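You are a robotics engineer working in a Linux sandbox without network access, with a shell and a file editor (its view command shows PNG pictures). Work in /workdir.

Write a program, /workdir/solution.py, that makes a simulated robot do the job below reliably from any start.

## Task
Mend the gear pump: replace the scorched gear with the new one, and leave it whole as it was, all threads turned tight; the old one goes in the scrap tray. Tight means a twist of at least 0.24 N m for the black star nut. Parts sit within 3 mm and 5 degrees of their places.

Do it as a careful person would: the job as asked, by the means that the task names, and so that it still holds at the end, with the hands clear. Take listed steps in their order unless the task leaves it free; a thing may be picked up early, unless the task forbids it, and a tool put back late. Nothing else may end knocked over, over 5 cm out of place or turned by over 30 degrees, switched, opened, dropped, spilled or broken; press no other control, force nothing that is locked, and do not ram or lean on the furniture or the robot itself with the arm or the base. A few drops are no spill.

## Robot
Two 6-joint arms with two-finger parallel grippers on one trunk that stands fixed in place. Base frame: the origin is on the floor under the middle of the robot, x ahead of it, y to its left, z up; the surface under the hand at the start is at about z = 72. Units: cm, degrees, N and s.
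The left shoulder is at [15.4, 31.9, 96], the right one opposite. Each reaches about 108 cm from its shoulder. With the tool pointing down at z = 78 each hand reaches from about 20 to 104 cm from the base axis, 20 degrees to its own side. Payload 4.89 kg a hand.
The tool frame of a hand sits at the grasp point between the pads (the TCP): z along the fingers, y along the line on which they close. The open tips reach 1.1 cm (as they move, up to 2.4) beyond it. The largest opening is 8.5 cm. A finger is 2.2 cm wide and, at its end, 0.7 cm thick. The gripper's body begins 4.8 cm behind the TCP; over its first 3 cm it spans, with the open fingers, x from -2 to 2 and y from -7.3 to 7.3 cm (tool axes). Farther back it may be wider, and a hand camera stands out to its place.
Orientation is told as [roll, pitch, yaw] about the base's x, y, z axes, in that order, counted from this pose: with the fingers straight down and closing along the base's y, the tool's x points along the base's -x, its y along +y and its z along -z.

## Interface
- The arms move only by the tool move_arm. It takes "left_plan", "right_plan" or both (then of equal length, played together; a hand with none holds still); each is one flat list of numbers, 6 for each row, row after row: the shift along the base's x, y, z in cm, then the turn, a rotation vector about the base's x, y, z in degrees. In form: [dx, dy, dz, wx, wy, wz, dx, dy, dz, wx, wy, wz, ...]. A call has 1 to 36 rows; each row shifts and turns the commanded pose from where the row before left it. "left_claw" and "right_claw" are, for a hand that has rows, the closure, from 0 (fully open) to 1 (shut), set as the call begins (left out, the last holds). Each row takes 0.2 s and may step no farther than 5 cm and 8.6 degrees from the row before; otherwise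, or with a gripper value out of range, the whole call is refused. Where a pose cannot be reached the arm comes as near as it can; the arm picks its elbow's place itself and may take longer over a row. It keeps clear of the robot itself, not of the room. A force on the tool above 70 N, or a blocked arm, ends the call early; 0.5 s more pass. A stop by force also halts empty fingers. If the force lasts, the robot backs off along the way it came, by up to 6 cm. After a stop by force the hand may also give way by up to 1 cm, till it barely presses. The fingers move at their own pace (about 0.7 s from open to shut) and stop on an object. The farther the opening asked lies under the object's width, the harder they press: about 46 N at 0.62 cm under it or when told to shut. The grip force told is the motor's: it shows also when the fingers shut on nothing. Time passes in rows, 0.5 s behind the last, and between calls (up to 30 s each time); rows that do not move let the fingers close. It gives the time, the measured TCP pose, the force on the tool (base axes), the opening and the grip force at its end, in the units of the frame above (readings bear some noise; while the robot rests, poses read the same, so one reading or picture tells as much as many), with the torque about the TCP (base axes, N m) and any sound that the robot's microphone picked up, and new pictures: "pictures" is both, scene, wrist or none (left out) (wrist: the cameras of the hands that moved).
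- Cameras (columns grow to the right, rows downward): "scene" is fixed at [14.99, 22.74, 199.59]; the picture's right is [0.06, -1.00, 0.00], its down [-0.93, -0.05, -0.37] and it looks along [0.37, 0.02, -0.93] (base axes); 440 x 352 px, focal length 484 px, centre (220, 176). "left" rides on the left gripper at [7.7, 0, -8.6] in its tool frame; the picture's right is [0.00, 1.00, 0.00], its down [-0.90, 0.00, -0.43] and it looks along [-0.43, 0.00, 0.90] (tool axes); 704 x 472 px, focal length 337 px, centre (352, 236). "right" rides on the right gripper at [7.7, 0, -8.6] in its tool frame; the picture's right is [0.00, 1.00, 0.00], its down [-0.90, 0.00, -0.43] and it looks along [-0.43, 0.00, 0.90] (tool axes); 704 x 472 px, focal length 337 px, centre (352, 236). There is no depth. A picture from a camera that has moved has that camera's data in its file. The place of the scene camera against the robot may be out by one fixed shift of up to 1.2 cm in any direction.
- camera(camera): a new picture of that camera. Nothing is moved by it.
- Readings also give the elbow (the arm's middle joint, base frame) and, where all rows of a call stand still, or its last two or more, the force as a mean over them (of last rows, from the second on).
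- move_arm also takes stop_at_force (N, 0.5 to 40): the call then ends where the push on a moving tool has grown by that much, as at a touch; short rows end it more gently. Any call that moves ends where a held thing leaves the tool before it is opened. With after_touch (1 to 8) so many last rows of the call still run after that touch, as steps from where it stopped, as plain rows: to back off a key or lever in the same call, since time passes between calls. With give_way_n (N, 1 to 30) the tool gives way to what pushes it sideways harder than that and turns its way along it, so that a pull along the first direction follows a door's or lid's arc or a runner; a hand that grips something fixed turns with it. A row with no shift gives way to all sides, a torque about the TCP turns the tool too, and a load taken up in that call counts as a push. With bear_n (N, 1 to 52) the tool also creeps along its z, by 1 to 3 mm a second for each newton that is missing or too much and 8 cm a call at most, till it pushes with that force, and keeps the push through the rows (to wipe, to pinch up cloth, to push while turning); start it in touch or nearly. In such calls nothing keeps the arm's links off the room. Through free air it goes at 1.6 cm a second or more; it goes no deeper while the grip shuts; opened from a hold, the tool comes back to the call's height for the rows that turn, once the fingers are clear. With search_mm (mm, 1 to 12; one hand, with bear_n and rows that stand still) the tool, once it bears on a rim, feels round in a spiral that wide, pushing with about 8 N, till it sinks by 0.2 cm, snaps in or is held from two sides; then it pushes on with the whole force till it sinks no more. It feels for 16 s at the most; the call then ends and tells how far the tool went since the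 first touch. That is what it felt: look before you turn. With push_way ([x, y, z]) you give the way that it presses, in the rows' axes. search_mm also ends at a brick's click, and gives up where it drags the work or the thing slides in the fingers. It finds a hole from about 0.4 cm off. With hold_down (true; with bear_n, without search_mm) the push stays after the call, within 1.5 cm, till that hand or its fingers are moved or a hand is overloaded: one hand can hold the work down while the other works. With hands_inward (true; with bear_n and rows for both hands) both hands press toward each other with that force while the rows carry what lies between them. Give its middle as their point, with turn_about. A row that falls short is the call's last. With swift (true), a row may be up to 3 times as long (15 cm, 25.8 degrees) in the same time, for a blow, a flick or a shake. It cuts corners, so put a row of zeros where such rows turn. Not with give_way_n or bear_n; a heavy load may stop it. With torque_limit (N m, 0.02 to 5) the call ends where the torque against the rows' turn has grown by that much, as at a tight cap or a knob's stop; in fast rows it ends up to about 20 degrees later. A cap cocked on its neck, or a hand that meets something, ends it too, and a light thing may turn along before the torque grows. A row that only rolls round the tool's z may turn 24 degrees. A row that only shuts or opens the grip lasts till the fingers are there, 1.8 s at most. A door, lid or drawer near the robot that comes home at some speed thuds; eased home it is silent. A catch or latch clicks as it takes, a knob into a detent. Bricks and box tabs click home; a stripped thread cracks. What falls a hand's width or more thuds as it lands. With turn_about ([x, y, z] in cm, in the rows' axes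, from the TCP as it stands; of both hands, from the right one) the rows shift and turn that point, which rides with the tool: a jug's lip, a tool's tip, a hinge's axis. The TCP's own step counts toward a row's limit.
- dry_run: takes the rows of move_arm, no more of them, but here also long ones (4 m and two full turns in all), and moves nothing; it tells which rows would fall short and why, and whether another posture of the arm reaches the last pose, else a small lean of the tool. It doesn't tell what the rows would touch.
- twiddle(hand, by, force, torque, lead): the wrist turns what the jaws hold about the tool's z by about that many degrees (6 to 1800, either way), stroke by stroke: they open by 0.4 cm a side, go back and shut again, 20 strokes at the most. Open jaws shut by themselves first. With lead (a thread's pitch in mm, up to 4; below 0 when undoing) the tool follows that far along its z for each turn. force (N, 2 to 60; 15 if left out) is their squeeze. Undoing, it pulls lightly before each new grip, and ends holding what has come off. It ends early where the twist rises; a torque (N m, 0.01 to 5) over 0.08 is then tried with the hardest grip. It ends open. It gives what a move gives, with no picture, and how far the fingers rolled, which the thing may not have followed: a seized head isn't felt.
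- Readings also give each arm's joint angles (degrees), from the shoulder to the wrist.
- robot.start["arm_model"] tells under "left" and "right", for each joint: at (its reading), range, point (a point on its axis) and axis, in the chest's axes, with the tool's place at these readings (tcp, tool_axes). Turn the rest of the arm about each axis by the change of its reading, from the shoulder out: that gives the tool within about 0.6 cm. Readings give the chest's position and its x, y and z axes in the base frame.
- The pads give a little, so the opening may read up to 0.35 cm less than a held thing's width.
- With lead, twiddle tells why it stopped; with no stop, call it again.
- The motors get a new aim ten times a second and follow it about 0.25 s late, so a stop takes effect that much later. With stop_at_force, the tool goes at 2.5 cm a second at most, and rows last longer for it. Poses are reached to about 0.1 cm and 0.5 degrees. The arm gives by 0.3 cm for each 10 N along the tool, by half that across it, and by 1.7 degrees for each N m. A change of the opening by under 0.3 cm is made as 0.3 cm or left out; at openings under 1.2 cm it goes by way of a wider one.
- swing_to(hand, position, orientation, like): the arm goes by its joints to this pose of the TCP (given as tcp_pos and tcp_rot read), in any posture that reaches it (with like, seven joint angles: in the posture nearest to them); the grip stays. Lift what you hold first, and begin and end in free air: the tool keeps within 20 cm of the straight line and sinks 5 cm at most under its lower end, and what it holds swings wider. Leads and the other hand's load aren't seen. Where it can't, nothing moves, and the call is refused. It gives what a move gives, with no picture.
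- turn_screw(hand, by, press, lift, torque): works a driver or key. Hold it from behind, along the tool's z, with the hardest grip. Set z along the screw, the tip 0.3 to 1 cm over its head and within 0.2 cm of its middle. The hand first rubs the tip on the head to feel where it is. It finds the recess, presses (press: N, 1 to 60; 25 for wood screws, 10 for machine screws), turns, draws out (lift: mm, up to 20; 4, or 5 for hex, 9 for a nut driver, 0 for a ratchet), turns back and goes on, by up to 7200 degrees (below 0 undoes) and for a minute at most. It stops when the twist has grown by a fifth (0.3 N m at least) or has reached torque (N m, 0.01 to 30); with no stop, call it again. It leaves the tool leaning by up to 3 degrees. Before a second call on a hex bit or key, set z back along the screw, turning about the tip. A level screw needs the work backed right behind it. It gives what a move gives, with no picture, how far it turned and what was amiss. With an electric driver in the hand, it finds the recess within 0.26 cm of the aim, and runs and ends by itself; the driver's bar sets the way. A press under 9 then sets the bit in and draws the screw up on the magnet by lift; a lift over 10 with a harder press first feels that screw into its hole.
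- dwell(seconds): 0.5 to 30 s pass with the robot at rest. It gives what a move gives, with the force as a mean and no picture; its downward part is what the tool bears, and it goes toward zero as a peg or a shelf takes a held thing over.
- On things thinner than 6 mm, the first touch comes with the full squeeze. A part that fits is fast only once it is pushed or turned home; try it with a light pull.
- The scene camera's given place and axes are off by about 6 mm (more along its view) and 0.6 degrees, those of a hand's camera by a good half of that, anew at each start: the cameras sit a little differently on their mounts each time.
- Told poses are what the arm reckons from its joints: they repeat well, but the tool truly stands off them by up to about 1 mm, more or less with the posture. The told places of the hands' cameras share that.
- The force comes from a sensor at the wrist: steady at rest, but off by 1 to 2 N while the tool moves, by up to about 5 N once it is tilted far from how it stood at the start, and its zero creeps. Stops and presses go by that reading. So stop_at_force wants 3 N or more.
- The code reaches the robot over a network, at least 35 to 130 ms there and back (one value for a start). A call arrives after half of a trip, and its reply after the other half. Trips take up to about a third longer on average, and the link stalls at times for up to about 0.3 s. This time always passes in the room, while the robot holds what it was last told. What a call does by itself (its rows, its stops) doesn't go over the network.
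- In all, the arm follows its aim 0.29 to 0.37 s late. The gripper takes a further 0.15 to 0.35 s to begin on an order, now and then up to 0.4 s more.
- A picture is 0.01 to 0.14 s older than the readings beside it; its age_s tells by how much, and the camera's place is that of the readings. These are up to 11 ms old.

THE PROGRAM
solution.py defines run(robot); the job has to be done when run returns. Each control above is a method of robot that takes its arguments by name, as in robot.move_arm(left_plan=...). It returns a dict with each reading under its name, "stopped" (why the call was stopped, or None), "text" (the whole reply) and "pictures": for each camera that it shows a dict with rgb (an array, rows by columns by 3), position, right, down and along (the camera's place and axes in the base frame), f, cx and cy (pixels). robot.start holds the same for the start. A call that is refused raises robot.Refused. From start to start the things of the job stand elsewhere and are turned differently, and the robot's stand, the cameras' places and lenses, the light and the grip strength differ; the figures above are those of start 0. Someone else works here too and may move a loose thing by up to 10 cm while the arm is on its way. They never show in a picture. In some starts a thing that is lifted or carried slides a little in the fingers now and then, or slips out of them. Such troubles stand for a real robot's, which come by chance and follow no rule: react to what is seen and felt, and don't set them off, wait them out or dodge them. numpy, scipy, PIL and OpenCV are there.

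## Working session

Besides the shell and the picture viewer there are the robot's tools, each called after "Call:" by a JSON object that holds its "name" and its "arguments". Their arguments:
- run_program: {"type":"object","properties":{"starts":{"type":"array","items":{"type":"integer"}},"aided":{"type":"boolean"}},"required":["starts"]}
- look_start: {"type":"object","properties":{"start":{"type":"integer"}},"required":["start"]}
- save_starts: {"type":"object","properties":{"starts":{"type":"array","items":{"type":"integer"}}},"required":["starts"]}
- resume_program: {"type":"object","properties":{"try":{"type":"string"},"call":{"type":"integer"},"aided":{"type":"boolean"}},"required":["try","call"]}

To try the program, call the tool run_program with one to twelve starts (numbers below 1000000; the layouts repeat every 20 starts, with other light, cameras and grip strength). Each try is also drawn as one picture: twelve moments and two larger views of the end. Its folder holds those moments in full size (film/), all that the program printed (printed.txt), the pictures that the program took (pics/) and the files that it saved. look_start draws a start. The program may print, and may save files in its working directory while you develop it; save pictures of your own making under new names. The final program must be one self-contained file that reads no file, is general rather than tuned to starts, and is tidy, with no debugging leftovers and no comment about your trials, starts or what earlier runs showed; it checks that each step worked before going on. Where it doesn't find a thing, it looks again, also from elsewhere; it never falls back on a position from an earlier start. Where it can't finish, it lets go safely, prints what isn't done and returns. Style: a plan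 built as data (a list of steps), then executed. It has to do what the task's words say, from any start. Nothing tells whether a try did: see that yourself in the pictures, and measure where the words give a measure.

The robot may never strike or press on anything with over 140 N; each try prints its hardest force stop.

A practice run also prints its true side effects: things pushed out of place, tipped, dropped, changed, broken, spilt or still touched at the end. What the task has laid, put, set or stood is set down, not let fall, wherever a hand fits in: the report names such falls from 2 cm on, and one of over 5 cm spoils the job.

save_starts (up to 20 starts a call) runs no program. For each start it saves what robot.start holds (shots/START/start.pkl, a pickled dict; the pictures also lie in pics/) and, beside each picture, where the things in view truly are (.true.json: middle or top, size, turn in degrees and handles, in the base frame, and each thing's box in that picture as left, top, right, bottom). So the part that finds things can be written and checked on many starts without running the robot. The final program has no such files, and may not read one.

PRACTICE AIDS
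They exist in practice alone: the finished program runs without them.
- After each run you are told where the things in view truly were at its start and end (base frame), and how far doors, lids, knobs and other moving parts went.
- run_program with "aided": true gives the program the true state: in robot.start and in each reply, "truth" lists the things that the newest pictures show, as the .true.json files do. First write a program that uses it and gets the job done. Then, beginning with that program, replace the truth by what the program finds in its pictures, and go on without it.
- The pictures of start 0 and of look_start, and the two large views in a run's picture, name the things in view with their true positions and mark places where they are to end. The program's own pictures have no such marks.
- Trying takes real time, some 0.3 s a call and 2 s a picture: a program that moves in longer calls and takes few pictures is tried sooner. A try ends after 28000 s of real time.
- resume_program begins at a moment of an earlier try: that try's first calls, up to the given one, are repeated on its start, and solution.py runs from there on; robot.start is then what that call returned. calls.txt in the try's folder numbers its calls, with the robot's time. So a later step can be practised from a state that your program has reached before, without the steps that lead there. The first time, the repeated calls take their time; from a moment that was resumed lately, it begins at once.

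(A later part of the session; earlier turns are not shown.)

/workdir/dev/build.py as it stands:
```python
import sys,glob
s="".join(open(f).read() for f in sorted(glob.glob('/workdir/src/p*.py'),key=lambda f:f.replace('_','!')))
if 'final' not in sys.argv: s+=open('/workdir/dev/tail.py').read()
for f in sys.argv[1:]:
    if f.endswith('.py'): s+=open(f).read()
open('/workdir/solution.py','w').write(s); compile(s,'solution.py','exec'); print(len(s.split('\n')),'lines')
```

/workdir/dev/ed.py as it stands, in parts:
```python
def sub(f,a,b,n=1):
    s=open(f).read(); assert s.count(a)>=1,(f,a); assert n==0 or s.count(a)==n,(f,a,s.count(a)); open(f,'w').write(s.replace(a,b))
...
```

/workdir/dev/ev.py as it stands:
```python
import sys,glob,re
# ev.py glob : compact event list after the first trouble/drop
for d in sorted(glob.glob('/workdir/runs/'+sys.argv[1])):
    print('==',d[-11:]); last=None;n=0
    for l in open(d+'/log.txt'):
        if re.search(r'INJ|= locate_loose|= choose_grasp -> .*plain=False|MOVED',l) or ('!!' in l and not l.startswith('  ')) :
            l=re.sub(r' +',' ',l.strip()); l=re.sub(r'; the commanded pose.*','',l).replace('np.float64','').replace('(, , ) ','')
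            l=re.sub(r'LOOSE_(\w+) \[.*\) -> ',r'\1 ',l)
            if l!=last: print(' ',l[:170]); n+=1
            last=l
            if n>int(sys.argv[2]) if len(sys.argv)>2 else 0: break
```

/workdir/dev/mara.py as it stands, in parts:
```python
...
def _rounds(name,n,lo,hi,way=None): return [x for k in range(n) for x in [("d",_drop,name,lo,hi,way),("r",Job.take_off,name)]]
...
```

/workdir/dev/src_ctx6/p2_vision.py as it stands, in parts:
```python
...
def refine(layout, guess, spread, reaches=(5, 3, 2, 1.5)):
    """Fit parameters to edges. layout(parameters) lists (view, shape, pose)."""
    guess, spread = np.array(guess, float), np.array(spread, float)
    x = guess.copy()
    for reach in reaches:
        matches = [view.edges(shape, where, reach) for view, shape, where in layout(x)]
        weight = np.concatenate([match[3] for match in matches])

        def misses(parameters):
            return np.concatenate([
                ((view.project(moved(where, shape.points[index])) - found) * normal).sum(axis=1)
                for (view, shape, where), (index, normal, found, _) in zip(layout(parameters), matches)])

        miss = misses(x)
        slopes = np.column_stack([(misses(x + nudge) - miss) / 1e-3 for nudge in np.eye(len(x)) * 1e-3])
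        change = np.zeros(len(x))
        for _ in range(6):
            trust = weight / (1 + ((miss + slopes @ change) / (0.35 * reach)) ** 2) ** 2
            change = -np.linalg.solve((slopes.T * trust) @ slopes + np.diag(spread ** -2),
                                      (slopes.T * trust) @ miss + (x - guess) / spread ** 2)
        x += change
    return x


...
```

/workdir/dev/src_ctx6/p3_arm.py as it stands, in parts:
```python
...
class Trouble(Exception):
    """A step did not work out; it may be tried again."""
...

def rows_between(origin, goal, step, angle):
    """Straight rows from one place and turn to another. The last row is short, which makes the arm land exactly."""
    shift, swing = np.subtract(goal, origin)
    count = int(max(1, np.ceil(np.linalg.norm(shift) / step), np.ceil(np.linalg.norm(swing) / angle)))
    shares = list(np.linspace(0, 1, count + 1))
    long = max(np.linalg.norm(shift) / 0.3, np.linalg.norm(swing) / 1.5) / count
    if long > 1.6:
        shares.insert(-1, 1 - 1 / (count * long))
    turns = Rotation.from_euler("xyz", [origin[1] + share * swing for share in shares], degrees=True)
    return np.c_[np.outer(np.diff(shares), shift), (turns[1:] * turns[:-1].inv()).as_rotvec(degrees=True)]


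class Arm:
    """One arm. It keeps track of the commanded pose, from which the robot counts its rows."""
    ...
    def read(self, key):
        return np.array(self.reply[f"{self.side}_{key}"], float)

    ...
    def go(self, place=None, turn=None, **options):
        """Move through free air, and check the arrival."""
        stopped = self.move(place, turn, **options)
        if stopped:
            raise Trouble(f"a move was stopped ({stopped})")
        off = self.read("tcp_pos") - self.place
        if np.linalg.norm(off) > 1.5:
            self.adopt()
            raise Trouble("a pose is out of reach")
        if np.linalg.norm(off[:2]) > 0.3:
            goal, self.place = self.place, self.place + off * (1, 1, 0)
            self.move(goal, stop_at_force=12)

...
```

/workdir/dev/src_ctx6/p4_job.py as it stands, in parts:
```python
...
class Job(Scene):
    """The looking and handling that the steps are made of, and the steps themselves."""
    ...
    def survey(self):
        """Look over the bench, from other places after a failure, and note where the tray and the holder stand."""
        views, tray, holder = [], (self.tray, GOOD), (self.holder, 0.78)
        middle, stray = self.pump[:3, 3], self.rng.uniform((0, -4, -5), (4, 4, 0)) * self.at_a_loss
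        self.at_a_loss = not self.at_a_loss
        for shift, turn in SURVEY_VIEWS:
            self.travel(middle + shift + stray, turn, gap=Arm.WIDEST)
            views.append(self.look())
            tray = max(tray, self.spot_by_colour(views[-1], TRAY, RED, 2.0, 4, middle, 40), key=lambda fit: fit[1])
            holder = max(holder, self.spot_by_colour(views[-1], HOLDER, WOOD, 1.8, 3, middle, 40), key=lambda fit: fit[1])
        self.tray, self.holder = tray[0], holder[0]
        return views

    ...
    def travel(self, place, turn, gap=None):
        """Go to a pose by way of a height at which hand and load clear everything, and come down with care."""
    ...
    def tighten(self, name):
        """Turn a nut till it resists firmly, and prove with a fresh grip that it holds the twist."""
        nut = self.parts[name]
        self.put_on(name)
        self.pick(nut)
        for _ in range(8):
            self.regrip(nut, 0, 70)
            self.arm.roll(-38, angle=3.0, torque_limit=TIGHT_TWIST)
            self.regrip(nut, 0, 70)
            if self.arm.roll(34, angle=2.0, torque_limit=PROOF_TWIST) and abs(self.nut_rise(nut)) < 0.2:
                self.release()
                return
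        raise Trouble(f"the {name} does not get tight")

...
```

Call:
{"name": "run_program", "arguments": {"starts": [44,45,46,47,48,49], "aided": true}}

```text
start 44: the program ran to its end; ended at 826 s after 487 calls; force stops 0; side effects: none; picture: runs/027_start44/film.png
truly, at the start (base frame, cm): new gear middle [38.9, 0.8, 75.5], turned -91.0 degrees; bronze wear plate middle [39.5, 15.0, 78.6], turned -90.0 degrees; gear pump cover middle [39.5, 15.0, 80.3], turned -90.0 degrees; black star nut middle [39.5, 19.7, 82.3], turned -90.0 degrees; black star nut middle [39.5, 10.3, 82.3], turned -90.0 degrees; scrap top [50.0, 37.0, 72.4], turned -90.0 degrees; gear pump leaflet middle [69.2, 11.6, 85.3], turned -96.0 degrees; scrap tray middle [50.0, 37.0, 73.5], turned -90.0 degrees; wooden gear holder middle [38.9, 0.8, 72.9], turned -91.0 degrees; thin blue hose middle [49.9, -27.7, 72.4]; thin blue hose middle [39.2, -27.7, 72.4]
truly, at the end (base frame, cm): bronze wear plate middle [39.5, 15.0, 78.6], turned -90.0 degrees; gear pump cover middle [39.5, 15.1, 80.3], turned -90.0 degrees; black star nut middle [39.5, 19.7, 82.3], turned -21.0 degrees; black star nut middle [39.5, 10.3, 82.3], turned -18.0 degrees; scorched gear middle [49.9, 37.4, 74.9], turned -90.0 degrees; scrap top [50.0, 37.0, 72.4], turned -90.0 degrees; wooden gear holder middle [38.9, 0.8, 72.9], turned -91.0 degrees; scrap tray middle [50.0, 37.0, 73.5], turned -90.0 degrees; gear pump leaflet middle [69.2, 11.6, 85.3], turned -96.0 degrees; blue hose coupler middle [30.8, -38.2, 72.8], turned -146.0 degrees; blue hose coupler middle [26.2, -38.2, 72.8], turned -127.0 degrees; blue hose coupler middle [36.9, -38.2, 72.8], turned -127.0 degrees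; blue hose coupler middle [41.5, -38.2, 72.8], turned -146.0 degrees; hose chart middle [66.9, -60.0, 85.3], turned -90.0 degrees; blue hose coupler middle [47.6, -38.2, 72.8], turned -127.0 degrees
The pump is mended.

start 45: the program ran to its end; ended at 925 s after 557 calls; force stops 0; side effects: none; picture: runs/027_start45/film.png
truly, at the start (base frame, cm): new gear middle [47.4, 4.4, 75.5], turned -62.0 degrees; bronze wear plate middle [49.5, 25.0, 78.6], turned -90.0 degrees; gear pump cover middle [49.5, 25.0, 80.3], turned -90.0 degrees; black star nut middle [49.5, 29.7, 82.3], turned -90.0 degrees; black star nut middle [49.5, 20.3, 82.3], turned -90.0 degrees; scrap top [60.0, 47.0, 72.4], turned -90.0 degrees; wooden gear holder middle [47.4, 4.4, 72.9], turned -62.0 degrees; scrap tray middle [60.0, 47.0, 73.5], turned -90.0 degrees; thin blue hose middle [38.5, -17.7, 72.4]; thin blue hose middle [49.2, -17.7, 72.4]
truly, at the end (base frame, cm): bronze wear plate middle [49.5, 25.0, 78.6], turned -90.0 degrees; gear pump cover middle [49.5, 25.0, 80.3], turned -90.0 degrees; black star nut middle [49.5, 29.7, 82.3], turned -19.0 degrees; black star nut middle [49.5, 20.3, 82.3], turned -25.0 degrees; scorched gear middle [60.0, 47.2, 74.9], turned -54.0 degrees; scrap top [60.0, 47.0, 72.4], turned -90.0 degrees; wooden gear holder middle [47.4, 4.4, 72.9], turned -62.0 degrees; scrap tray middle [60.0, 47.0, 73.5], turned -90.0 degrees; gear pump leaflet middle [80.9, 31.6, 85.3], turned -91.0 degrees
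Trouble with the step to fit the wear plate: the wear plate is not between the fingers.
The pump is mended.

start 46: the program ran to its end; ended at 1032 s after 566 calls; force stops 0; side effects: none; picture: runs/027_start46/film.png
truly, at the start (base frame, cm): new gear middle [50.8, 6.9, 75.5], turned -80.0 degrees; bronze wear plate middle [44.5, 25.0, 78.6], turned -90.0 degrees; gear pump cover middle [44.5, 25.0, 80.3], turned -90.0 degrees; black star nut middle [44.5, 29.7, 82.3], turned -90.0 degrees; black star nut middle [44.5, 20.3, 82.3], turned -90.0 degrees; scrap top [55.0, 47.0, 72.4], turned -90.0 degrees; wooden gear holder middle [50.8, 6.9, 72.9], turned -80.0 degrees; gear pump leaflet middle [73.0, 17.1, 85.3], turned -88.0 degrees; thin blue hose middle [54.9, -17.7, 72.4]; thin blue hose middle [44.2, -17.7, 72.4]; scrap tray middle [55.0, 47.0, 73.5], turned -90.0 degrees; blue hose coupler middle [57.2, -28.2, 72.8], turned -146.0 degrees; blue hose coupler middle [52.6, -28.2, 72.8], turned -127.0 degrees; thin blue hose middle [33.5, -17.7, 72.4]; blue hose coupler middle [46.5, -28.2, 72.8], turned -146.0 degrees; blue hose coupler middle [41.9, -28.2, 72.8], turned -127.0 degrees
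truly, at the end (base frame, cm): bronze wear plate middle [44.5, 25.1, 78.6], turned -90.0 degrees; gear pump cover middle [44.5, 25.0, 80.3], turned -90.0 degrees; black star nut middle [44.5, 29.7, 82.3], turned -27.0 degrees; black star nut middle [44.5, 20.3, 82.3], turned -26.0 degrees; scorched gear middle [54.9, 47.3, 74.9], turned -54.0 degrees; scrap top [55.0, 47.0, 72.4], turned -90.0 degrees; wooden gear holder middle [50.8, 6.9, 72.9], turned -80.0 degrees; scrap tray middle [55.0, 47.0, 73.5], turned -90.0 degrees; gear pump leaflet middle [73.0, 17.1, 85.3], turned -88.0 degrees
Trouble with the step to fit the wear plate: a move was stopped (stopped in row 5 (left hand): the held thing left the tool; the commanded pose is now the measured one).
Trouble with the step to fit the wear plate: a pose is out of reach.
Trouble with the step to fit the cover: a move was stopped (stopped in row 5 (left hand): the held thing left the tool; the commanded pose is now the measured one).
The pump is mended.

start 47: the program ran to its end; ended at 1250 s after 704 calls; force stops 0; side effects: none; picture: runs/027_start47/film.png
truly, at the start (base frame, cm): new gear middle [54.6, 10.9, 75.5], turned -78.0 degrees; bronze wear plate middle [44.5, 25.0, 78.6], turned -90.0 degrees; gear pump cover middle [44.5, 25.0, 80.3], turned -90.0 degrees; black star nut middle [44.5, 29.7, 82.3], turned -90.0 degrees; black star nut middle [44.5, 20.3, 82.3], turned -90.0 degrees; scrap top [55.0, 47.0, 72.4], turned -90.0 degrees; wooden gear holder middle [54.6, 10.9, 72.9], turned -78.0 degrees; thin blue hose middle [54.9, -17.7, 72.4]; thin blue hose middle [44.2, -17.7, 72.4]; gear pump leaflet middle [72.9, 29.3, 85.3], turned -93.0 degrees; blue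 hose coupler middle [57.2, -28.2, 72.8], turned -146.0 degrees; blue hose coupler middle [52.6, -28.2, 72.8], turned -127.0 degrees; scrap tray middle [55.0, 47.0, 73.5], turned -90.0 degrees; blue hose coupler middle [46.5, -28.2, 72.8], turned -146.0 degrees; blue hose coupler middle [41.9, -28.2, 72.8], turned -127.0 degrees
truly, at the end (base frame, cm): bronze wear plate middle [44.5, 25.1, 78.6], turned -90.0 degrees; gear pump cover middle [44.5, 25.0, 80.3], turned -90.0 degrees; black star nut middle [44.5, 29.7, 82.3], turned -32.0 degrees; black star nut middle [44.5, 20.3, 82.3], turned -20.0 degrees; scorched gear middle [55.0, 47.4, 74.9], turned -90.0 degrees; scrap top [55.0, 47.0, 72.4], turned -90.0 degrees; wooden gear holder middle [54.6, 10.9, 72.9], turned -78.0 degrees; gear pump leaflet middle [72.9, 29.3, 85.3], turned -93.0 degrees; scrap tray middle [55.0, 47.0, 73.5], turned -90.0 degrees
Trouble with the step to take off the first nut: a move was stopped (stopped in row 13 (left hand): the held thing left the tool; the commanded pose is now the measured one).
Trouble with the step to take off the wear plate: a move was stopped (stopped in row 5 (left hand): the held thing left the tool; the commanded pose is now the measured one).
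Trouble with the step to fit the cover: a move was stopped (stopped in row 5 (left hand): the held thing left the tool; the commanded pose is now the measured one).
The pump is mended.

start 48: the program ran to its end; ended at 807 s after 483 calls; force stops 0; side effects: none; picture: runs/027_start48/film.png
truly, at the start (base frame, cm): new gear middle [55.4, -10.1, 75.5], turned -114.0 degrees; bronze wear plate middle [54.5, 15.0, 78.6], turned -90.0 degrees; gear pump cover middle [54.5, 15.0, 80.3], turned -90.0 degrees; black star nut middle [54.5, 19.7, 82.3], turned -90.0 degrees; black star nut middle [54.5, 10.3, 82.3], turned -90.0 degrees; scrap top [65.0, 37.0, 72.4], turned -90.0 degrees; wooden gear holder middle [55.4, -10.1, 72.9], turned -114.0 degrees; gear pump leaflet middle [85.1, 11.0, 85.3], turned -80.0 degrees; thin blue hose middle [54.2, -27.7, 72.4]; thin blue hose middle [64.9, -27.7, 72.4]; thin blue hose middle [43.5, -27.7, 72.4]
truly, at the end (base frame, cm): bronze wear plate middle [54.5, 15.0, 78.6], turned -90.0 degrees; gear pump cover middle [54.5, 15.0, 80.3], turned -90.0 degrees; black star nut middle [54.5, 19.7, 82.3], turned -22.0 degrees; black star nut middle [54.5, 10.3, 82.3], turned -19.0 degrees; scorched gear middle [64.9, 37.3, 74.9], turned -90.0 degrees; scrap top [65.0, 37.0, 72.4], turned -90.0 degrees; wooden gear holder middle [55.4, -10.1, 72.9], turned -114.0 degrees; scrap tray middle [65.0, 37.0, 73.5], turned -90.0 degrees; gear pump leaflet middle [85.1, 11.0, 85.3], turned -80.0 degrees; blue hose coupler middle [41.2, -38.2, 72.8], turned -127.0 degrees; blue hose coupler middle [45.8, -38.2, 72.8], turned -146.0 degrees
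The pump is mended.

start 49: the program ran to its end; ended at 903 s after 530 calls; force stops 0; side effects: none; picture: runs/027_start49/film.png
truly, at the start (base frame, cm): new gear middle [64.1, -6.8, 75.5], turned -52.0 degrees; bronze wear plate middle [54.5, 15.0, 78.6], turned -90.0 degrees; gear pump cover middle [54.5, 15.0, 80.3], turned -90.0 degrees; black star nut middle [54.5, 19.7, 82.3], turned -90.0 degrees; black star nut middle [54.5, 10.3, 82.3], turned -90.0 degrees; scrap top [65.0, 37.0, 72.4], turned -90.0 degrees; scrap tray middle [65.0, 37.0, 73.5], turned -90.0 degrees; wooden gear holder middle [64.1, -6.8, 72.9], turned -52.0 degrees; thin blue hose middle [54.2, -27.7, 72.4]; thin blue hose middle [64.9, -27.7, 72.4]; thin blue hose middle [43.5, -27.7, 72.4]; gear pump leaflet middle [83.2, 17.0, 85.3], turned -91.0 degrees
truly, at the end (base frame, cm): bronze wear plate middle [54.5, 15.1, 78.6], turned -90.0 degrees; gear pump cover middle [54.5, 15.1, 80.3], turned -90.0 degrees; black star nut middle [54.5, 19.7, 82.3], turned -15.0 degrees; black star nut middle [54.5, 10.3, 82.3], turned -30.0 degrees; scorched gear middle [64.9, 36.7, 74.9], turned -92.0 degrees; scrap top [65.0, 37.0, 72.4], turned -90.0 degrees; wooden gear holder middle [64.1, -6.8, 72.9], turned -52.0 degrees; scrap tray middle [65.0, 37.0, 73.5], turned -90.0 degrees; gear pump leaflet middle [83.2, 17.0, 85.3], turned -91.0 degrees; blue hose coupler middle [41.2, -38.2, 72.8], turned -127.0 degrees; blue hose coupler middle [45.8, -38.2, 72.8], turned -146.0 degrees
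Trouble with the step to fit the wear plate: a move was stopped (stopped in row 4 (left hand): the held thing left the tool; the commanded pose is now the measured one).
Trouble with the step to fit the cover: the cover is not between the fingers.
The pump is mended.
```

```bash
cd /workdir; python dev/ev.py '027_*' 30
```

```text
== 027_start44
== 027_start45
  !! put_on Trouble('the wear plate is not between the fingers')
  = locate_loose(PLATE ((<[45.55 52.74 72.75] [-179.1 0.5 90.7]>, 0.71), (<[43.57 52.78 75.5 ] [ 72.1 -0.1 -89.3]>, 0.19), (<[48.03 48.93 77.62] [-95.2 -30.7 -86.8]>, 0.18)
  = choose_grasp -> G<[45.57 49.73 74.1 ] [ 0. -0. -89.3]> open7.6 plain=False rest<[ 0. -0. 0.] [ 0. -0. 180.]> yaw-90 [4.0s]
  = locate_loose(PLATE ((<[43.54 47.09 72.75] [-179.4 0.3 90.1]>, 0.70), (<[43.53 47.09 71.95] [ 0.6 0.3 90.1]>, 0.70), (<[47.4 44.46 78.1 ] [ 76.5 -38.4 -81.3]>, 0.09), (<
== 027_start46
  !! put_on Trouble('a move was stopped (stopped in row 5 (left hand): the held thing left the tool
  !! put_on Trouble('a pose is out of reach')
  = locate_loose((, , , , ) PLATE ((<[44.47 24.91 78.16] [ -1. -0.1 -89.7]>, 0.78), (<[41.1 24.77 75.94] [83.4 0.6 90.4]>, 0.26), (<[51.81 41.66 81.03] [ 60.8 -69.2 -62.2]>
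  = locate_loose(PLATE ((<[44.53 24.93 78.1 ] [ -0.3 0.2 -89.6]>, 0.79), (<[42.71 23.19 72.17] [ -3.5 1.9 -89.2]>, 0.24), (<[47.27 26.22 74.91] [134.3 0.1 90.1]>, 0.16), (<
  !! put_on Trouble('a move was stopped (stopped in row 5 (left hand): the held thing left the tool
  = locate_loose((, , , , ) COVER ((<[38.38 45.13 71.95] [ -0.5 0.7 -97.7]>, 0.68)) [19.4s]
  = locate_loose(COVER ((<[38.46 45.14 71.89] [-0. -0.1 82.4]>, 0.69), (<[38.46 45.14 71.89] [ 0. 0.1 -97.6]>, 0.69), (<[41.66 43.81 76.3 ] [108.3 5.1 84. ]>, 0.10), (<[43.
== 027_start47
  !! take_off Trouble('a move was stopped (stopped in row 13 (left hand): the held thing left the tool
  = locate_loose((, , , , ) NUT ((<[58.44 31.13 71.74] [ -1. -1.6 168.7]>, 0.64), (<[44.46 29.31 81.09] [ 6.5 -6.4 -89.6]>, 0.09)) [10.3s]
  = locate_loose(NUT ((<[58.63 31. 71.7 ] [ 0.5 -0.2 -89.1]>, 0.64), (<[58.62 31. 71.71] [ 0.2 0.4 168. ]>, 0.63)) [5.7s]
  !! take_off Trouble('a move was stopped (stopped in row 5 (left hand): the held thing left the tool
  = locate_loose((, , , , ) PLATE ((<[35.61 23.16 73.07] [177.3 3.1 120.8]>, 0.68), (<[44.18 25.19 78.2 ] [-13.3 4.6 -89.9]>, 0.29), (<[40.71 46.65 75.88] [-83.5 0.9 -90.1]
  = locate_loose(PLATE ((<[35.77 23.15 72.24] [ 4.9 -2.2 -59.4]>, 0.72), (<[35.69 23.14 73.04] [175.1 2.3 120.6]>, 0.71), (<[35.9 25.42 77.83] [ 0.7 -52.6 179.8]>, 0.11), (
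  = choose_grasp -> G<[34.04 25.71 74.26] [ 4.9 -2.2 -59.4]> open7.6 plain=False rest<[-0. 0. 0.] [-0. -0. 0.]> yaw-90 [4.6s]
  = locate_loose(PLATE ((<[40.53 7.12 71.79] [ -0.4 -0.1 -89.6]>, 0.68), (<[40.52 7.11 71.77] [ 0.3 -0.2 -89.5]>, 0.67), (<[38.66 6.27 76.36] [ 2.7 -46. 176.9]>, 0.11), (<[
  = locate_loose(COVER ((<[36.86 54.02 71.73] [ 0.4 0.2 -89.5]>, 0.62), (<[41. 50. 78.96] [113.5 43.9 107.6]>, 0.12), (<[40.17 52.11 76.42] [ 73.1 -21.6 -83.2]>, 0.12), (<[
  = choose_grasp -> G<[36.86 53.5 74.34] [ 0. 20. -89.5]> open7.0 plain=False rest<[-0. 0. 0.] [ 0. -0. 0.]> yaw-90 [9.1s]
  = locate_loose(COVER ((<[38.57 46.99 71.76] [-0.3 0. 90.2]>, 0.64), (<[38.57 46.99 71.76] [ 0.4 -0. -89.8]>, 0.64), (<[37.95 47.88 78.26] [-124.9 43.2 -115.4]>, 0.11), (<
  !! put_on Trouble('a move was stopped (stopped in row 5 (left hand): the held thing left the tool
  = locate_loose((, , , , ) COVER ((<[40.83 38.77 71.83] [ 1.2 0.7 -84.7]>, 0.62)) [19.0s]
  = locate_loose(COVER ((<[40.93 38.81 71.75] [ 0.6 -0. -84.4]>, 0.55), (<[40.93 38.81 71.75] [ 0.6 -0. -84.4]>, 0.55), (<[41.96 36.84 77.3 ] [-100.1 -33.7 -78.8]>, 0.12), 
== 027_start48
== 027_start49
  !! put_on Trouble('a move was stopped (stopped in row 4 (left hand): the held thing left the tool
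  = locate_loose((, , , , ) PLATE ((<[50.72 -2.89 71.86] [ 0.7 0.9 88.7]>, 0.70), (<[54.31 15.27 78.34] [ -9.9 6. -91.5]>, 0.29), (<[48.98 34.39 75.89] [-179.8 -1.4 89.5]>,
  = locate_loose(PLATE ((<[50.91 -2.86 71.91] [ -0.2 -0.1 -91.1]>, 0.64), (<[50.91 -2.86 71.91] [ 0.2 0.1 88.9]>, 0.63), (<[50.99 -1.4 77.83] [132. -40.9 58.4]>, 0.16)) [10
  !! put_on Trouble('the cover is not between the fingers')
```

View /workdir/runs/027_start47/film.png

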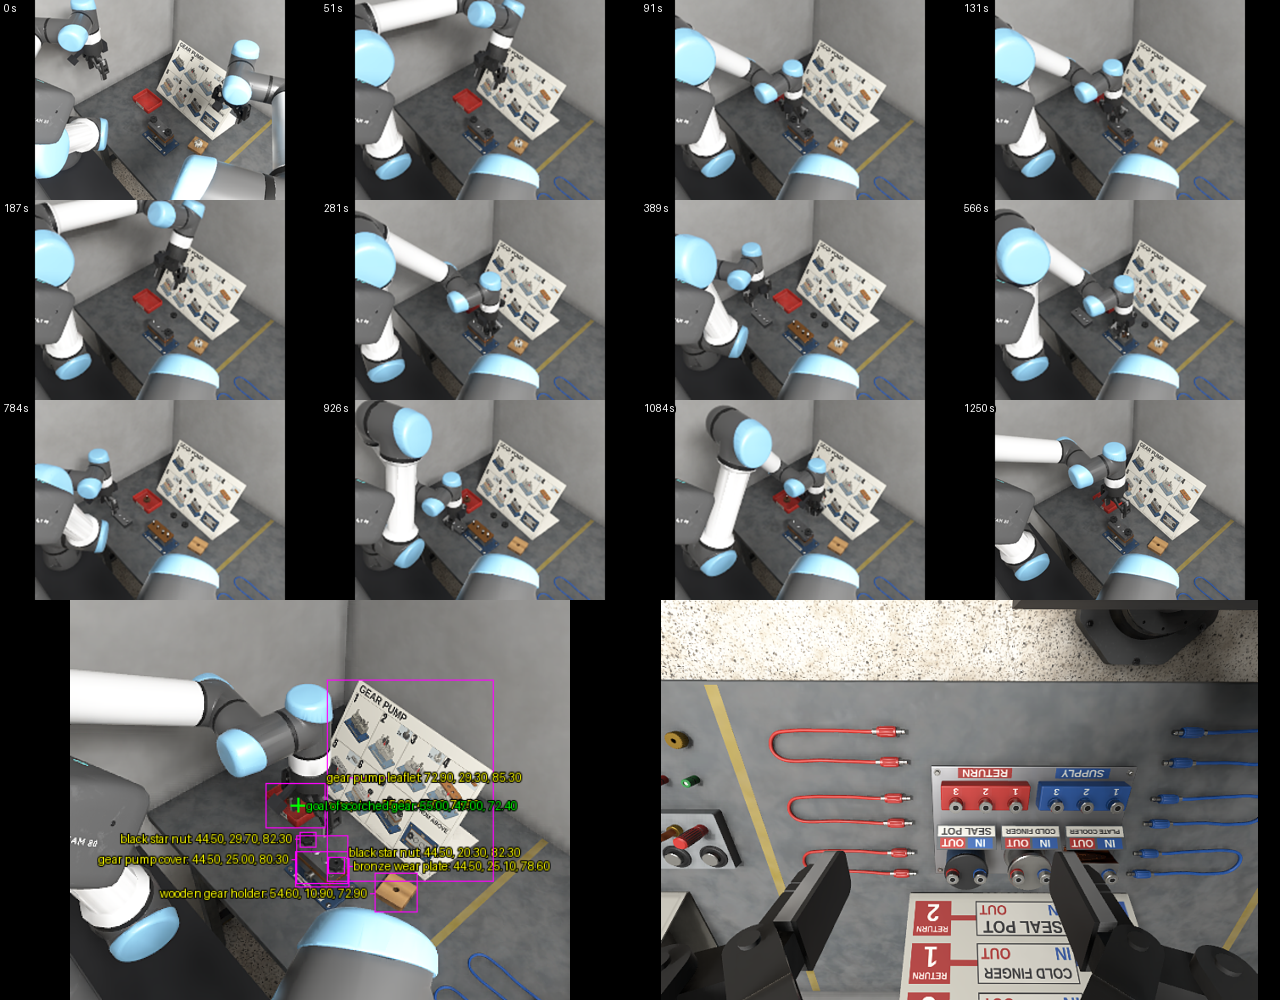

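```bash
cd /workdir; grep -n "out of reach" runs/027_start46/log.txt | head; n=$(grep -n "out of reach" runs/027_start46/log.txt | head -1 | cut -d: -f1); sed -n "$((n-32)),$((n+12))p" runs/027_start46/log.txt | cut -c1-260
```

```text
557:    !! survey Trouble('a pose is out of reach')
558:   !! search_for Trouble('a pose is out of reach')
559:  !! find Trouble('a pose is out of reach')
560: !! put_on Trouble('a pose is out of reach')
   > look_down_on( wear plate)
    #257 t450 left_c=0.13 p[38.45  6.98 85.7 ] r[ -0.1   0.1 -90. ] F[0.1 0.3 0.4] Tz0.01 g7.49/0.1 
    #258 t453 stop_a=12 left_c=0.13 p[38.5   6.95 80.08] r[  0.   0. -90.] F[-0.3  0.1  0.5] Tz0.01 g7.49/0.0 
    PIC v045 #259
    = locate( PLATE <[38.48  7.   71.93] [  0.  -0. -90.]> 2.00 15) -> (<[38.48  6.99 71.93] [  0.  -0. -90.]>, 0.94) 
   = look_down_on -> True 
  > pick( wear plate)
   > choose_grasp( wear plate)
   = choose_grasp -> G<[38.48  6.99 74.08] [  0.   0. -90.]> open7.4 plain=True rest<[0. 0. 0.] [ 0. -0.  0.]> yaw-90 
   #260 t455 stop_a=12 left_c=0.13 p[38.49  6.98 79.08] r[ -0.1   0.  -90. ] F[-0.1  0.3  0.9] Tz0.01 g7.49/0.0 
   #261 t458 stop_a=6 p[38.5   6.99 74.06] r[ -0.1   0.  -90. ] F[0.1 0.2 0.7] Tz0.01 g7.49/0.1 
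   PIC v046 #262
   = locate( PLATE <[38.48  6.99 71.93] [  0.  -0. -90.]> 0.60 4) -> (<[38.49  6.99 71.93] [  0.   -0.  -90.1]>, 0.84) 
   #263 t460 left_c=1.00 p[38.49  7.   74.08] r[ -0.1   0.  -90. ] F[-0.4  0.2  0.6] Tz-0.01 g5.81/35.6 HELD [ 0.    0.01 -1.68] yaw -90.0 tilt 0
  > lift()
   #264 t462 stop_a=20 p[38.46  7.03 76.05] r[ -0.1   0.  -90. ] F[-0.3  0.  -4.8] Tz-0.02 g5.81/35.8 HELD [-0.07  0.04 -1.65] yaw -90.0 tilt 0
  > insert( -89.97)
   #265 t464  p[38.43  7.   85.31] r[ -0.1   0.  -90. ] F[-0.3  0.3 -4.5] Tz-0.01 g5.81/35.8 HELD [-0.1  -0.03 -1.71] yaw -90.0 tilt 0
   #266 t466  p[42.65 24.99 85.55] r[ -3.5   0.1 -90.1] F[-57.    2.3  23.1] Tz0.05 g1.25/30.2 HELD [-0.01  2.15 -3.22] yaw -90.0 tilt 19 stopped in row 5 (left hand): the held thing left the tool; the commanded pose is now the measured one
  !! insert Trouble('a move was stopped (stopped in row 5 (left hand): the held thing left the tool; the commanded pose is now the measured one)')
 !! put_on Trouble('a move was stopped (stopped in row 5 (left hand): the held thing left the tool; the commanded pose is now the measured one)')
 > recover()
  #267 t468  p[42.56 25.02 85.59] r[ -3.6   0.  -90.1] F[-53.4   1.1  18.5] Tz0.05 g1.05/35.6 HELD [ 0.02  2.25 -3.26] yaw -90.0 tilt 19
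  #268 t470 left_c=0.13 p[44.29 25.03 85.4 ] r[ -0.3   0.  -90.1] F[0.3 0.1 0. ] Tz0.01 g7.41/0.1 
  #269 t472  p[44.54 24.97 89.38] r[ -0.3  -0.1 -90.1] F[-0.1  0.   0. ] Tz-0.01 g7.41/0.0 
  #270 t473  p[44.52 24.99 95.74] r[ -0.3   0.  -90.1] F[-0.3 -0.1 -0.1] Tz-0.01 g7.41/0.0 
 > put_on( wear plate)
  > find( wear plate)
   SNAP s01 search_for:wear plate lastpic v046
   > search_for( wear plate)
    > survey()
     #271 t477 left_c=0.00 p[ 42.19  38.97 105.72] r[ 3.2 14.8  0. ] F[ 0.   0.9 -0.3] Tz0.01 g8.46/0.0 
    !! survey Trouble('a pose is out of reach')
   !! search_for Trouble('a pose is out of reach')
  !! find Trouble('a pose is out of reach')
 !! put_on Trouble('a pose is out of reach')
 > recover()
  #272 t478  p[ 42.19  38.96 105.73] r[ 3.2 14.8  0. ] F[-0.5  0.5 -0.7] Tz0.0 g8.46/0.1 
 > put_on( wear plate)
  > find( wear plate)
   SNAP s02 search_for:wear plate lastpic v046
   > search_for( wear plate)
    > survey()
     #273 t480 left_c=0.00 p[ 42.84  40.77 103.7 ] r[ 0. 15.  0.] F[-0.3  0.9  0.1] Tz0.03 g8.46/0.0 
     #274 t481 left_c=0.00 p[ 42.84  40.76 103.7 ] r[ 0.1 15.   0. ] F[-0.6  0.6  0.1] Tz0.02 g8.46/0.0 
```

```bash
cd /workdir; cat runs/027_start46/printed.txt; ls runs/027_start46 | head -20; cat dev/mara.py dev/m_a.py
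```

```text
Trouble with the step to fit the wear plate: a move was stopped (stopped in row 5 (left hand): the held thing left the tool; the commanded pose is now the measured one).
Trouble with the step to fit the wear plate: a pose is out of reach.
Trouble with the step to fit the cover: a move was stopped (stopped in row 5 (left hand): the held thing left the tool; the commanded pose is now the measured one).
The pump is mended.
bench.pk
calls.txt
film
film.png
log.txt
pics
printed.txt
s01.pk
s02.pk
s03.pk
solution.py
v001.pkl
v002.pkl
v003.pkl
v004.pkl
v005.pkl
v006.pkl
v007.pkl
v008.pkl
v009.pkl

# ---- drop marathon (dev only): drop a part again and again along its way, rescue it each time
def _drop(job,name,lo,hi,way=None):
    rng=_S.setdefault("rng",np.random.default_rng(int(job.robot.start["pictures"]["left"]["rgb"].sum())+MARA_SEED))
    part=job.parts[name]
    if not job.held:
        job.find(part); job.keep_spot(part); job.pick(part)
        if job.on_stud(part): job.unscrew(part)
        job.lift()
    o=moved(job.pump,part.seat[:3,3])[:2] if part.seat is not None else job.pump[:2,3]
    d=rng.uniform(lo,hi); way=np.array(way if way else part.spot[:2,3]-o,float); p=o+way/np.linalg.norm(way)*d
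    z=job.highest(part)-job.grip[2,3]+.9
    job.travel(np.array([*p,z]),np.array([0,0,job.usual_yaw(part)]))
    job.arm.set_gap(part.width+.7); job.arm.play([np.zeros(6)]*7); job.arm.set_gap(0)
    T=[t for t in job.arm.reply.get("truth") or [] if t["name"]==_NAMES.get(part.name,part.name)]
    _L("INJ",part.name,"at",(p-job.pump[:2,3]).round(1),"->",[((np.array(t["centre"])-job.pump[:3,3]).round(1).tolist(),t["yaw"],t["tilt"]) for t in T],"gap",job.arm.gap)
    job.recover()
def _rounds(name,n,lo,hi,way=None): return [x for k in range(n) for x in [("d",_drop,name,lo,hi,way),("r",Job.take_off,name)]]
_P={s[0]:i for i,s in enumerate(PLAN)}; MARA_SEED=0
def _tip(job,name,tip,forget=True):
    part=job.parts[name]; old=Part.tips
    if not job.held:
        job.find(part)
        Part.tips=property(lambda s:(tip,)); job.is_handy=lambda p:False; job.leads_on=lambda *a:True
        try: job.pick(part)
        finally: Part.tips=old; del job.is_handy, job.leads_on
        job.lift()
    job.set_down(part.spot@job.grasp.rest)
    T=[t for t in job.arm.reply.get("truth") or [] if t["name"]==_NAMES.get(part.name,part.name)]
    _L("INJ tip",tip,part.name,"->",[((np.array(t["centre"])-job.pump[:3,3]).round(1).tolist(),t["yaw"],t["tilt"]) for t in T])
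    if forget: part.place=None; part.fallen=True
def _over(name): return [("t",_tip,name,90,False),("t",_tip,name,180),("r",Job.take_off,name)]
PLAN=PLAN[:4]+_over("first nut")+[PLAN[4],PLAN[5]]+_over("cover")+_rounds("new gear",3,9,16,(.5,1))+[("t",_tip,"new gear",90),("r",Job.take_off,"new gear")]
```

```bash
cd /workdir; for s in 44 45 46 47; do echo == $s; grep -A16 -m1 "> survey" runs/027_start$s/log.txt | grep "#" | grep -v PIC | cut -c1-200; done; grep -n "^271\|^ *271" runs/027_start46/calls.txt | cut -c1-600; sed -n 268,272p runs/027_start46/calls.txt | cut -c1-400
```

```text
== 44
   #15 t40 left_c=0.00 p[ 35.48  28.97 105.95] r[ 0.1 14.8 -0.2] F[ 0.5  0.2 -0.3] Tz-0.01 g8.51/0.0 
   #16 t41 left_c=0.00 p[ 35.49  28.96 105.94] r[ 0.1 14.8 -0.2] F[ 0.5  0.3 -0.4] Tz0.0 g8.51/0.1 
   #18 t44 left_c=0.00 p[ 35.46   0.9  105.92] r[ 0.1 15.   0.2] F[ 0.2  0.7 -0.6] Tz0.02 g8.51/0.1 
== 45
   #15 t44 left_c=0.00 p[ 45.44  39.05 105.98] r[ 0.2 14.9 -0.1] F[ 0.1 -0.1  0. ] Tz0.0 g8.51/0.0 
   #16 t45 left_c=0.00 p[ 45.45  39.04 105.97] r[ 0.2 14.9 -0.2] F[ 0.3 -0.1  0. ] Tz0.01 g8.51/0.1 
== 46
   #15 t44 left_c=0.00 p[ 40.5   38.97 105.95] r[ 0.  15.   0.1] F[-0.6  0.8 -0.5] Tz0.01 g8.5/0.1 
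   #16 t45 left_c=0.00 p[ 40.51  38.97 105.94] r[ 0.  15.1  0. ] F[-0.3  0.5  0. ] Tz-0.01 g8.5/0.0 
== 47
   #15 t44 left_c=0.00 p[ 40.58  39.02 105.8 ] r[ 0.2 15.   0.1] F[ 0.  -0.1  0.7] Tz0.01 g8.51/0.1 
   #16 t44 left_c=0.00 p[ 40.55  39.01 105.82] r[ 0.2 15.   0. ] F[-0.1 -0.3  0.7] Tz0.0 g8.51/0.0 
271:271 476.9 s move_arm
268 470.1 s move_arm
269 471.8 s move_arm
270 473.4 s move_arm
271 476.9 s move_arm
272 478.5 s move_arm
```

```bash
cd /workdir; grep -h "left the tool" runs/0{17,18,19,21,22,24,27}_*/log.txt | grep "#" | sed 's/stopped in row/ROW/; s/(left hand).*//' | cut -c1-190
```

```text
   #184 t306  p[36.38 42.95 86.71] r[  0.   -0.1 -90.1] F[ 0.5 -0.6  0. ] Tz-0.02 g4.15/0.1 HELD [ -1.68   1.92 -13.41] yaw -78.0 tilt 0 heard: thud ROW 8 
   #297 t479 stop_a=20 p[41.4  37.94 79.1 ] r[  0.    0.  -91.2] F[-0.4 -0.3  0.8] Tz-0.01 g4.12/1.0 HELD [ 0.04  0.2  -5.8 ] yaw -93.0 tilt 0 ROW 10 
   #261 t481  p[45.36 28.96 86.06] r[  0.2   0.1 -90.5] F[ 0.5  0.5 -0.4] Tz-0.02 g2.39/1.7 HELD [ -0.02   0.29 -13.66] yaw -92.0 tilt 0 ROW 5 
   #257 t432  p[54.42 15.06 86.37] r[ -0.1  -0.1 -89.8] F[ 0.5 -0.9 -0.6] Tz-0.01 g0.36/1.8 HELD [ -7.29 -30.65 -81.21] yaw 11.0 tilt 53 heard: thud ROW 6 
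 #188 t348  p[48.28 51.73 76.99] r[  0.1   0.1 -90.1] F[ 0.4  0.2 -0.1] Tz0.0 g0.0/1.8 HELD [ 0.04  0.21 -3.69] yaw -89.0 tilt 0 ROW 1 
   #280 t532  p[48.52 50.39 89.83] r[  0.1   0.1 -87.4] F[-0.3  0.1 -0.5] Tz0.02 g0.0/19.6  heard: thud ROW 9 
   #402 t776 stop_a=20 p[39.6  29.04 76.54] r[ 0.1  0.  27.8] F[ 0.1  1.1 -0.6] Tz-0.01 g4.16/0.9 HELD [-2.78  0.29 -3.24] yaw -153.0 tilt 0 ROW 5 
   #744 t1429  p[33.29  5.4  86.31] r[ 16.4   0.3 -85.1] F[ 0.9  0.4 -1.4] Tz-0.07 g4.59/2.1 HELD [  0.4   -1.09 -13.24] yaw 129.0 tilt 11 ROW 5 
   #151 t269 stop_a=12 p[73.53 13.03 83.96] r[ 0.2  0.2 -0.4] F[-0.2 -0.8 -0.2] Tz0.0 g0.0/27.6 HELD [ -5.07  -3.4  -10.67] yaw -85.0 tilt 175 heard: thud ROW 7 
   #266 t466  p[42.65 24.99 85.55] r[ -3.5   0.1 -90.1] F[-57.    2.3  23.1] Tz0.05 g1.25/30.2 HELD [-0.01  2.15 -3.22] yaw -90.0 tilt 19 ROW 5 
   #327 t593  p[38.47 45.02 85.65] r[  0.1   0.  -90.1] F[0.2 0.7 0.3] Tz-0.03 g3.24/2.1 HELD [ -0.18   0.01 -12.35] yaw -98.0 tilt 0 ROW 5 
   #89 t171 stop_a=12 p[58.51 31.   81.44] r[-0.1  0.   0. ] F[ 0.  -0.1  0.8] Tz0.02 g0.0/21.5 HELD [ 0.09  0.01 -8.44] yaw -179.0 tilt 0 ROW 13 
   #225 t404  p[40.53  7.07 85.37] r[  0.1   0.  -89.8] F[-0.2  0.5 -0.1] Tz-0.02 g0.7/1.5 HELD [-16.05  -4.8  -12.46] yaw -60.0 tilt 5 ROW 5 
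   #459 t833  p[43.37 29.26 85.64] r[  0.1   0.1 -89.8] F[-0.4 -0.5  0.5] Tz0.02 g0.0/29.0 HELD [ -9.53  -2.46 -12.35] yaw -85.0 tilt 0 heard: thud ROW 5 
   #265 t450  p[50.53 -2.94 84.21] r[  0.   -0.2 -90.2] F[ 0.3 -0.4 -0.1] Tz-0.02 g3.68/1.7 HELD [ -0.08   0.27 -11.81] yaw -91.0 tilt 0 ROW 4 grep: runs/021_*/log.txt: No such file or directory
```

```bash
cd /workdir; cat dev/ed.py; cat > /tmp/e.py <<'EOF'
exec(open('/workdir/dev/ed.py').read())
sub(p3,'''def rows_between(''','''class OutOfReach(Trouble):
    """The arm has come only as near to a pose as it can."""


def rows_between(''')
sub(p3,'raise Trouble("a pose is out of reach")','raise OutOfReach("a pose is out of reach")')
sub(p4,'''            self.travel(middle + shift + stray, turn, gap=Arm.WIDEST)
''','''            with suppress(OutOfReach):
                self.travel(middle + shift + stray, turn, gap=Arm.WIDEST)
''')
sub(p4,'''    for _ in range(6):
        try:
            action(job''','''    for _ in range(8):
        try:
            action(job''')
EOF
python /tmp/e.py
python - <<'EOF'
s=open('/workdir/dev/mara.py').read()
s=s.replace("    d=rng.uniform(lo,hi); way=np.array(way if way","    if isinstance(way,str): way=tuple(getattr(job,way)[:2,3]-o)\n    d=rng.uniform(lo,hi); way=np.array(way if way")
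s=s.replace("def _rounds(name,n,lo,hi,way=None): return [x for k in range(n) for x in [(\"d\",_drop,name,lo,hi,way),(\"r\",Job.take_off,name)]]","def _rounds(name,n,lo,hi,way=None,rescue=Job.take_off): return [x for k in range(n) for x in [(\"d\",_drop,name,lo,hi,way),(\"r \"+name,rescue,name)]]")
open('/workdir/dev/mara.py','w').write(s)
open('/workdir/dev/m_b.py','w').write('''
PLAN=PLAN[:8]+_rounds("scorched gear",3,0,25,"tray",Job.scrap)+[PLAN[9]]+_rounds("new gear",3,0,20,"holder",Job.put_on)
''')
EOF
python dev/build.py dev/mara.py dev/m_b.py
```

```text
def sub(f,a,b,n=1):
    s=open(f).read(); assert s.count(a)>=1,(f,a); assert n==0 or s.count(a)==n,(f,a,s.count(a)); open(f,'w').write(s.replace(a,b))
def between(f,a,b,new):
    s=open(f).read(); i=s.index(a); j=s.index(b,i) if b else len(s); open(f,'w').write(s[:i]+new+s[j:])
p0,p1,pb,p2,p3,p4=[f'/workdir/src/{n}.py' for n in('p0_head','p1_shapes','p1b_parts','p2_vision','p3_arm','p4_job')]
1724 lines
```

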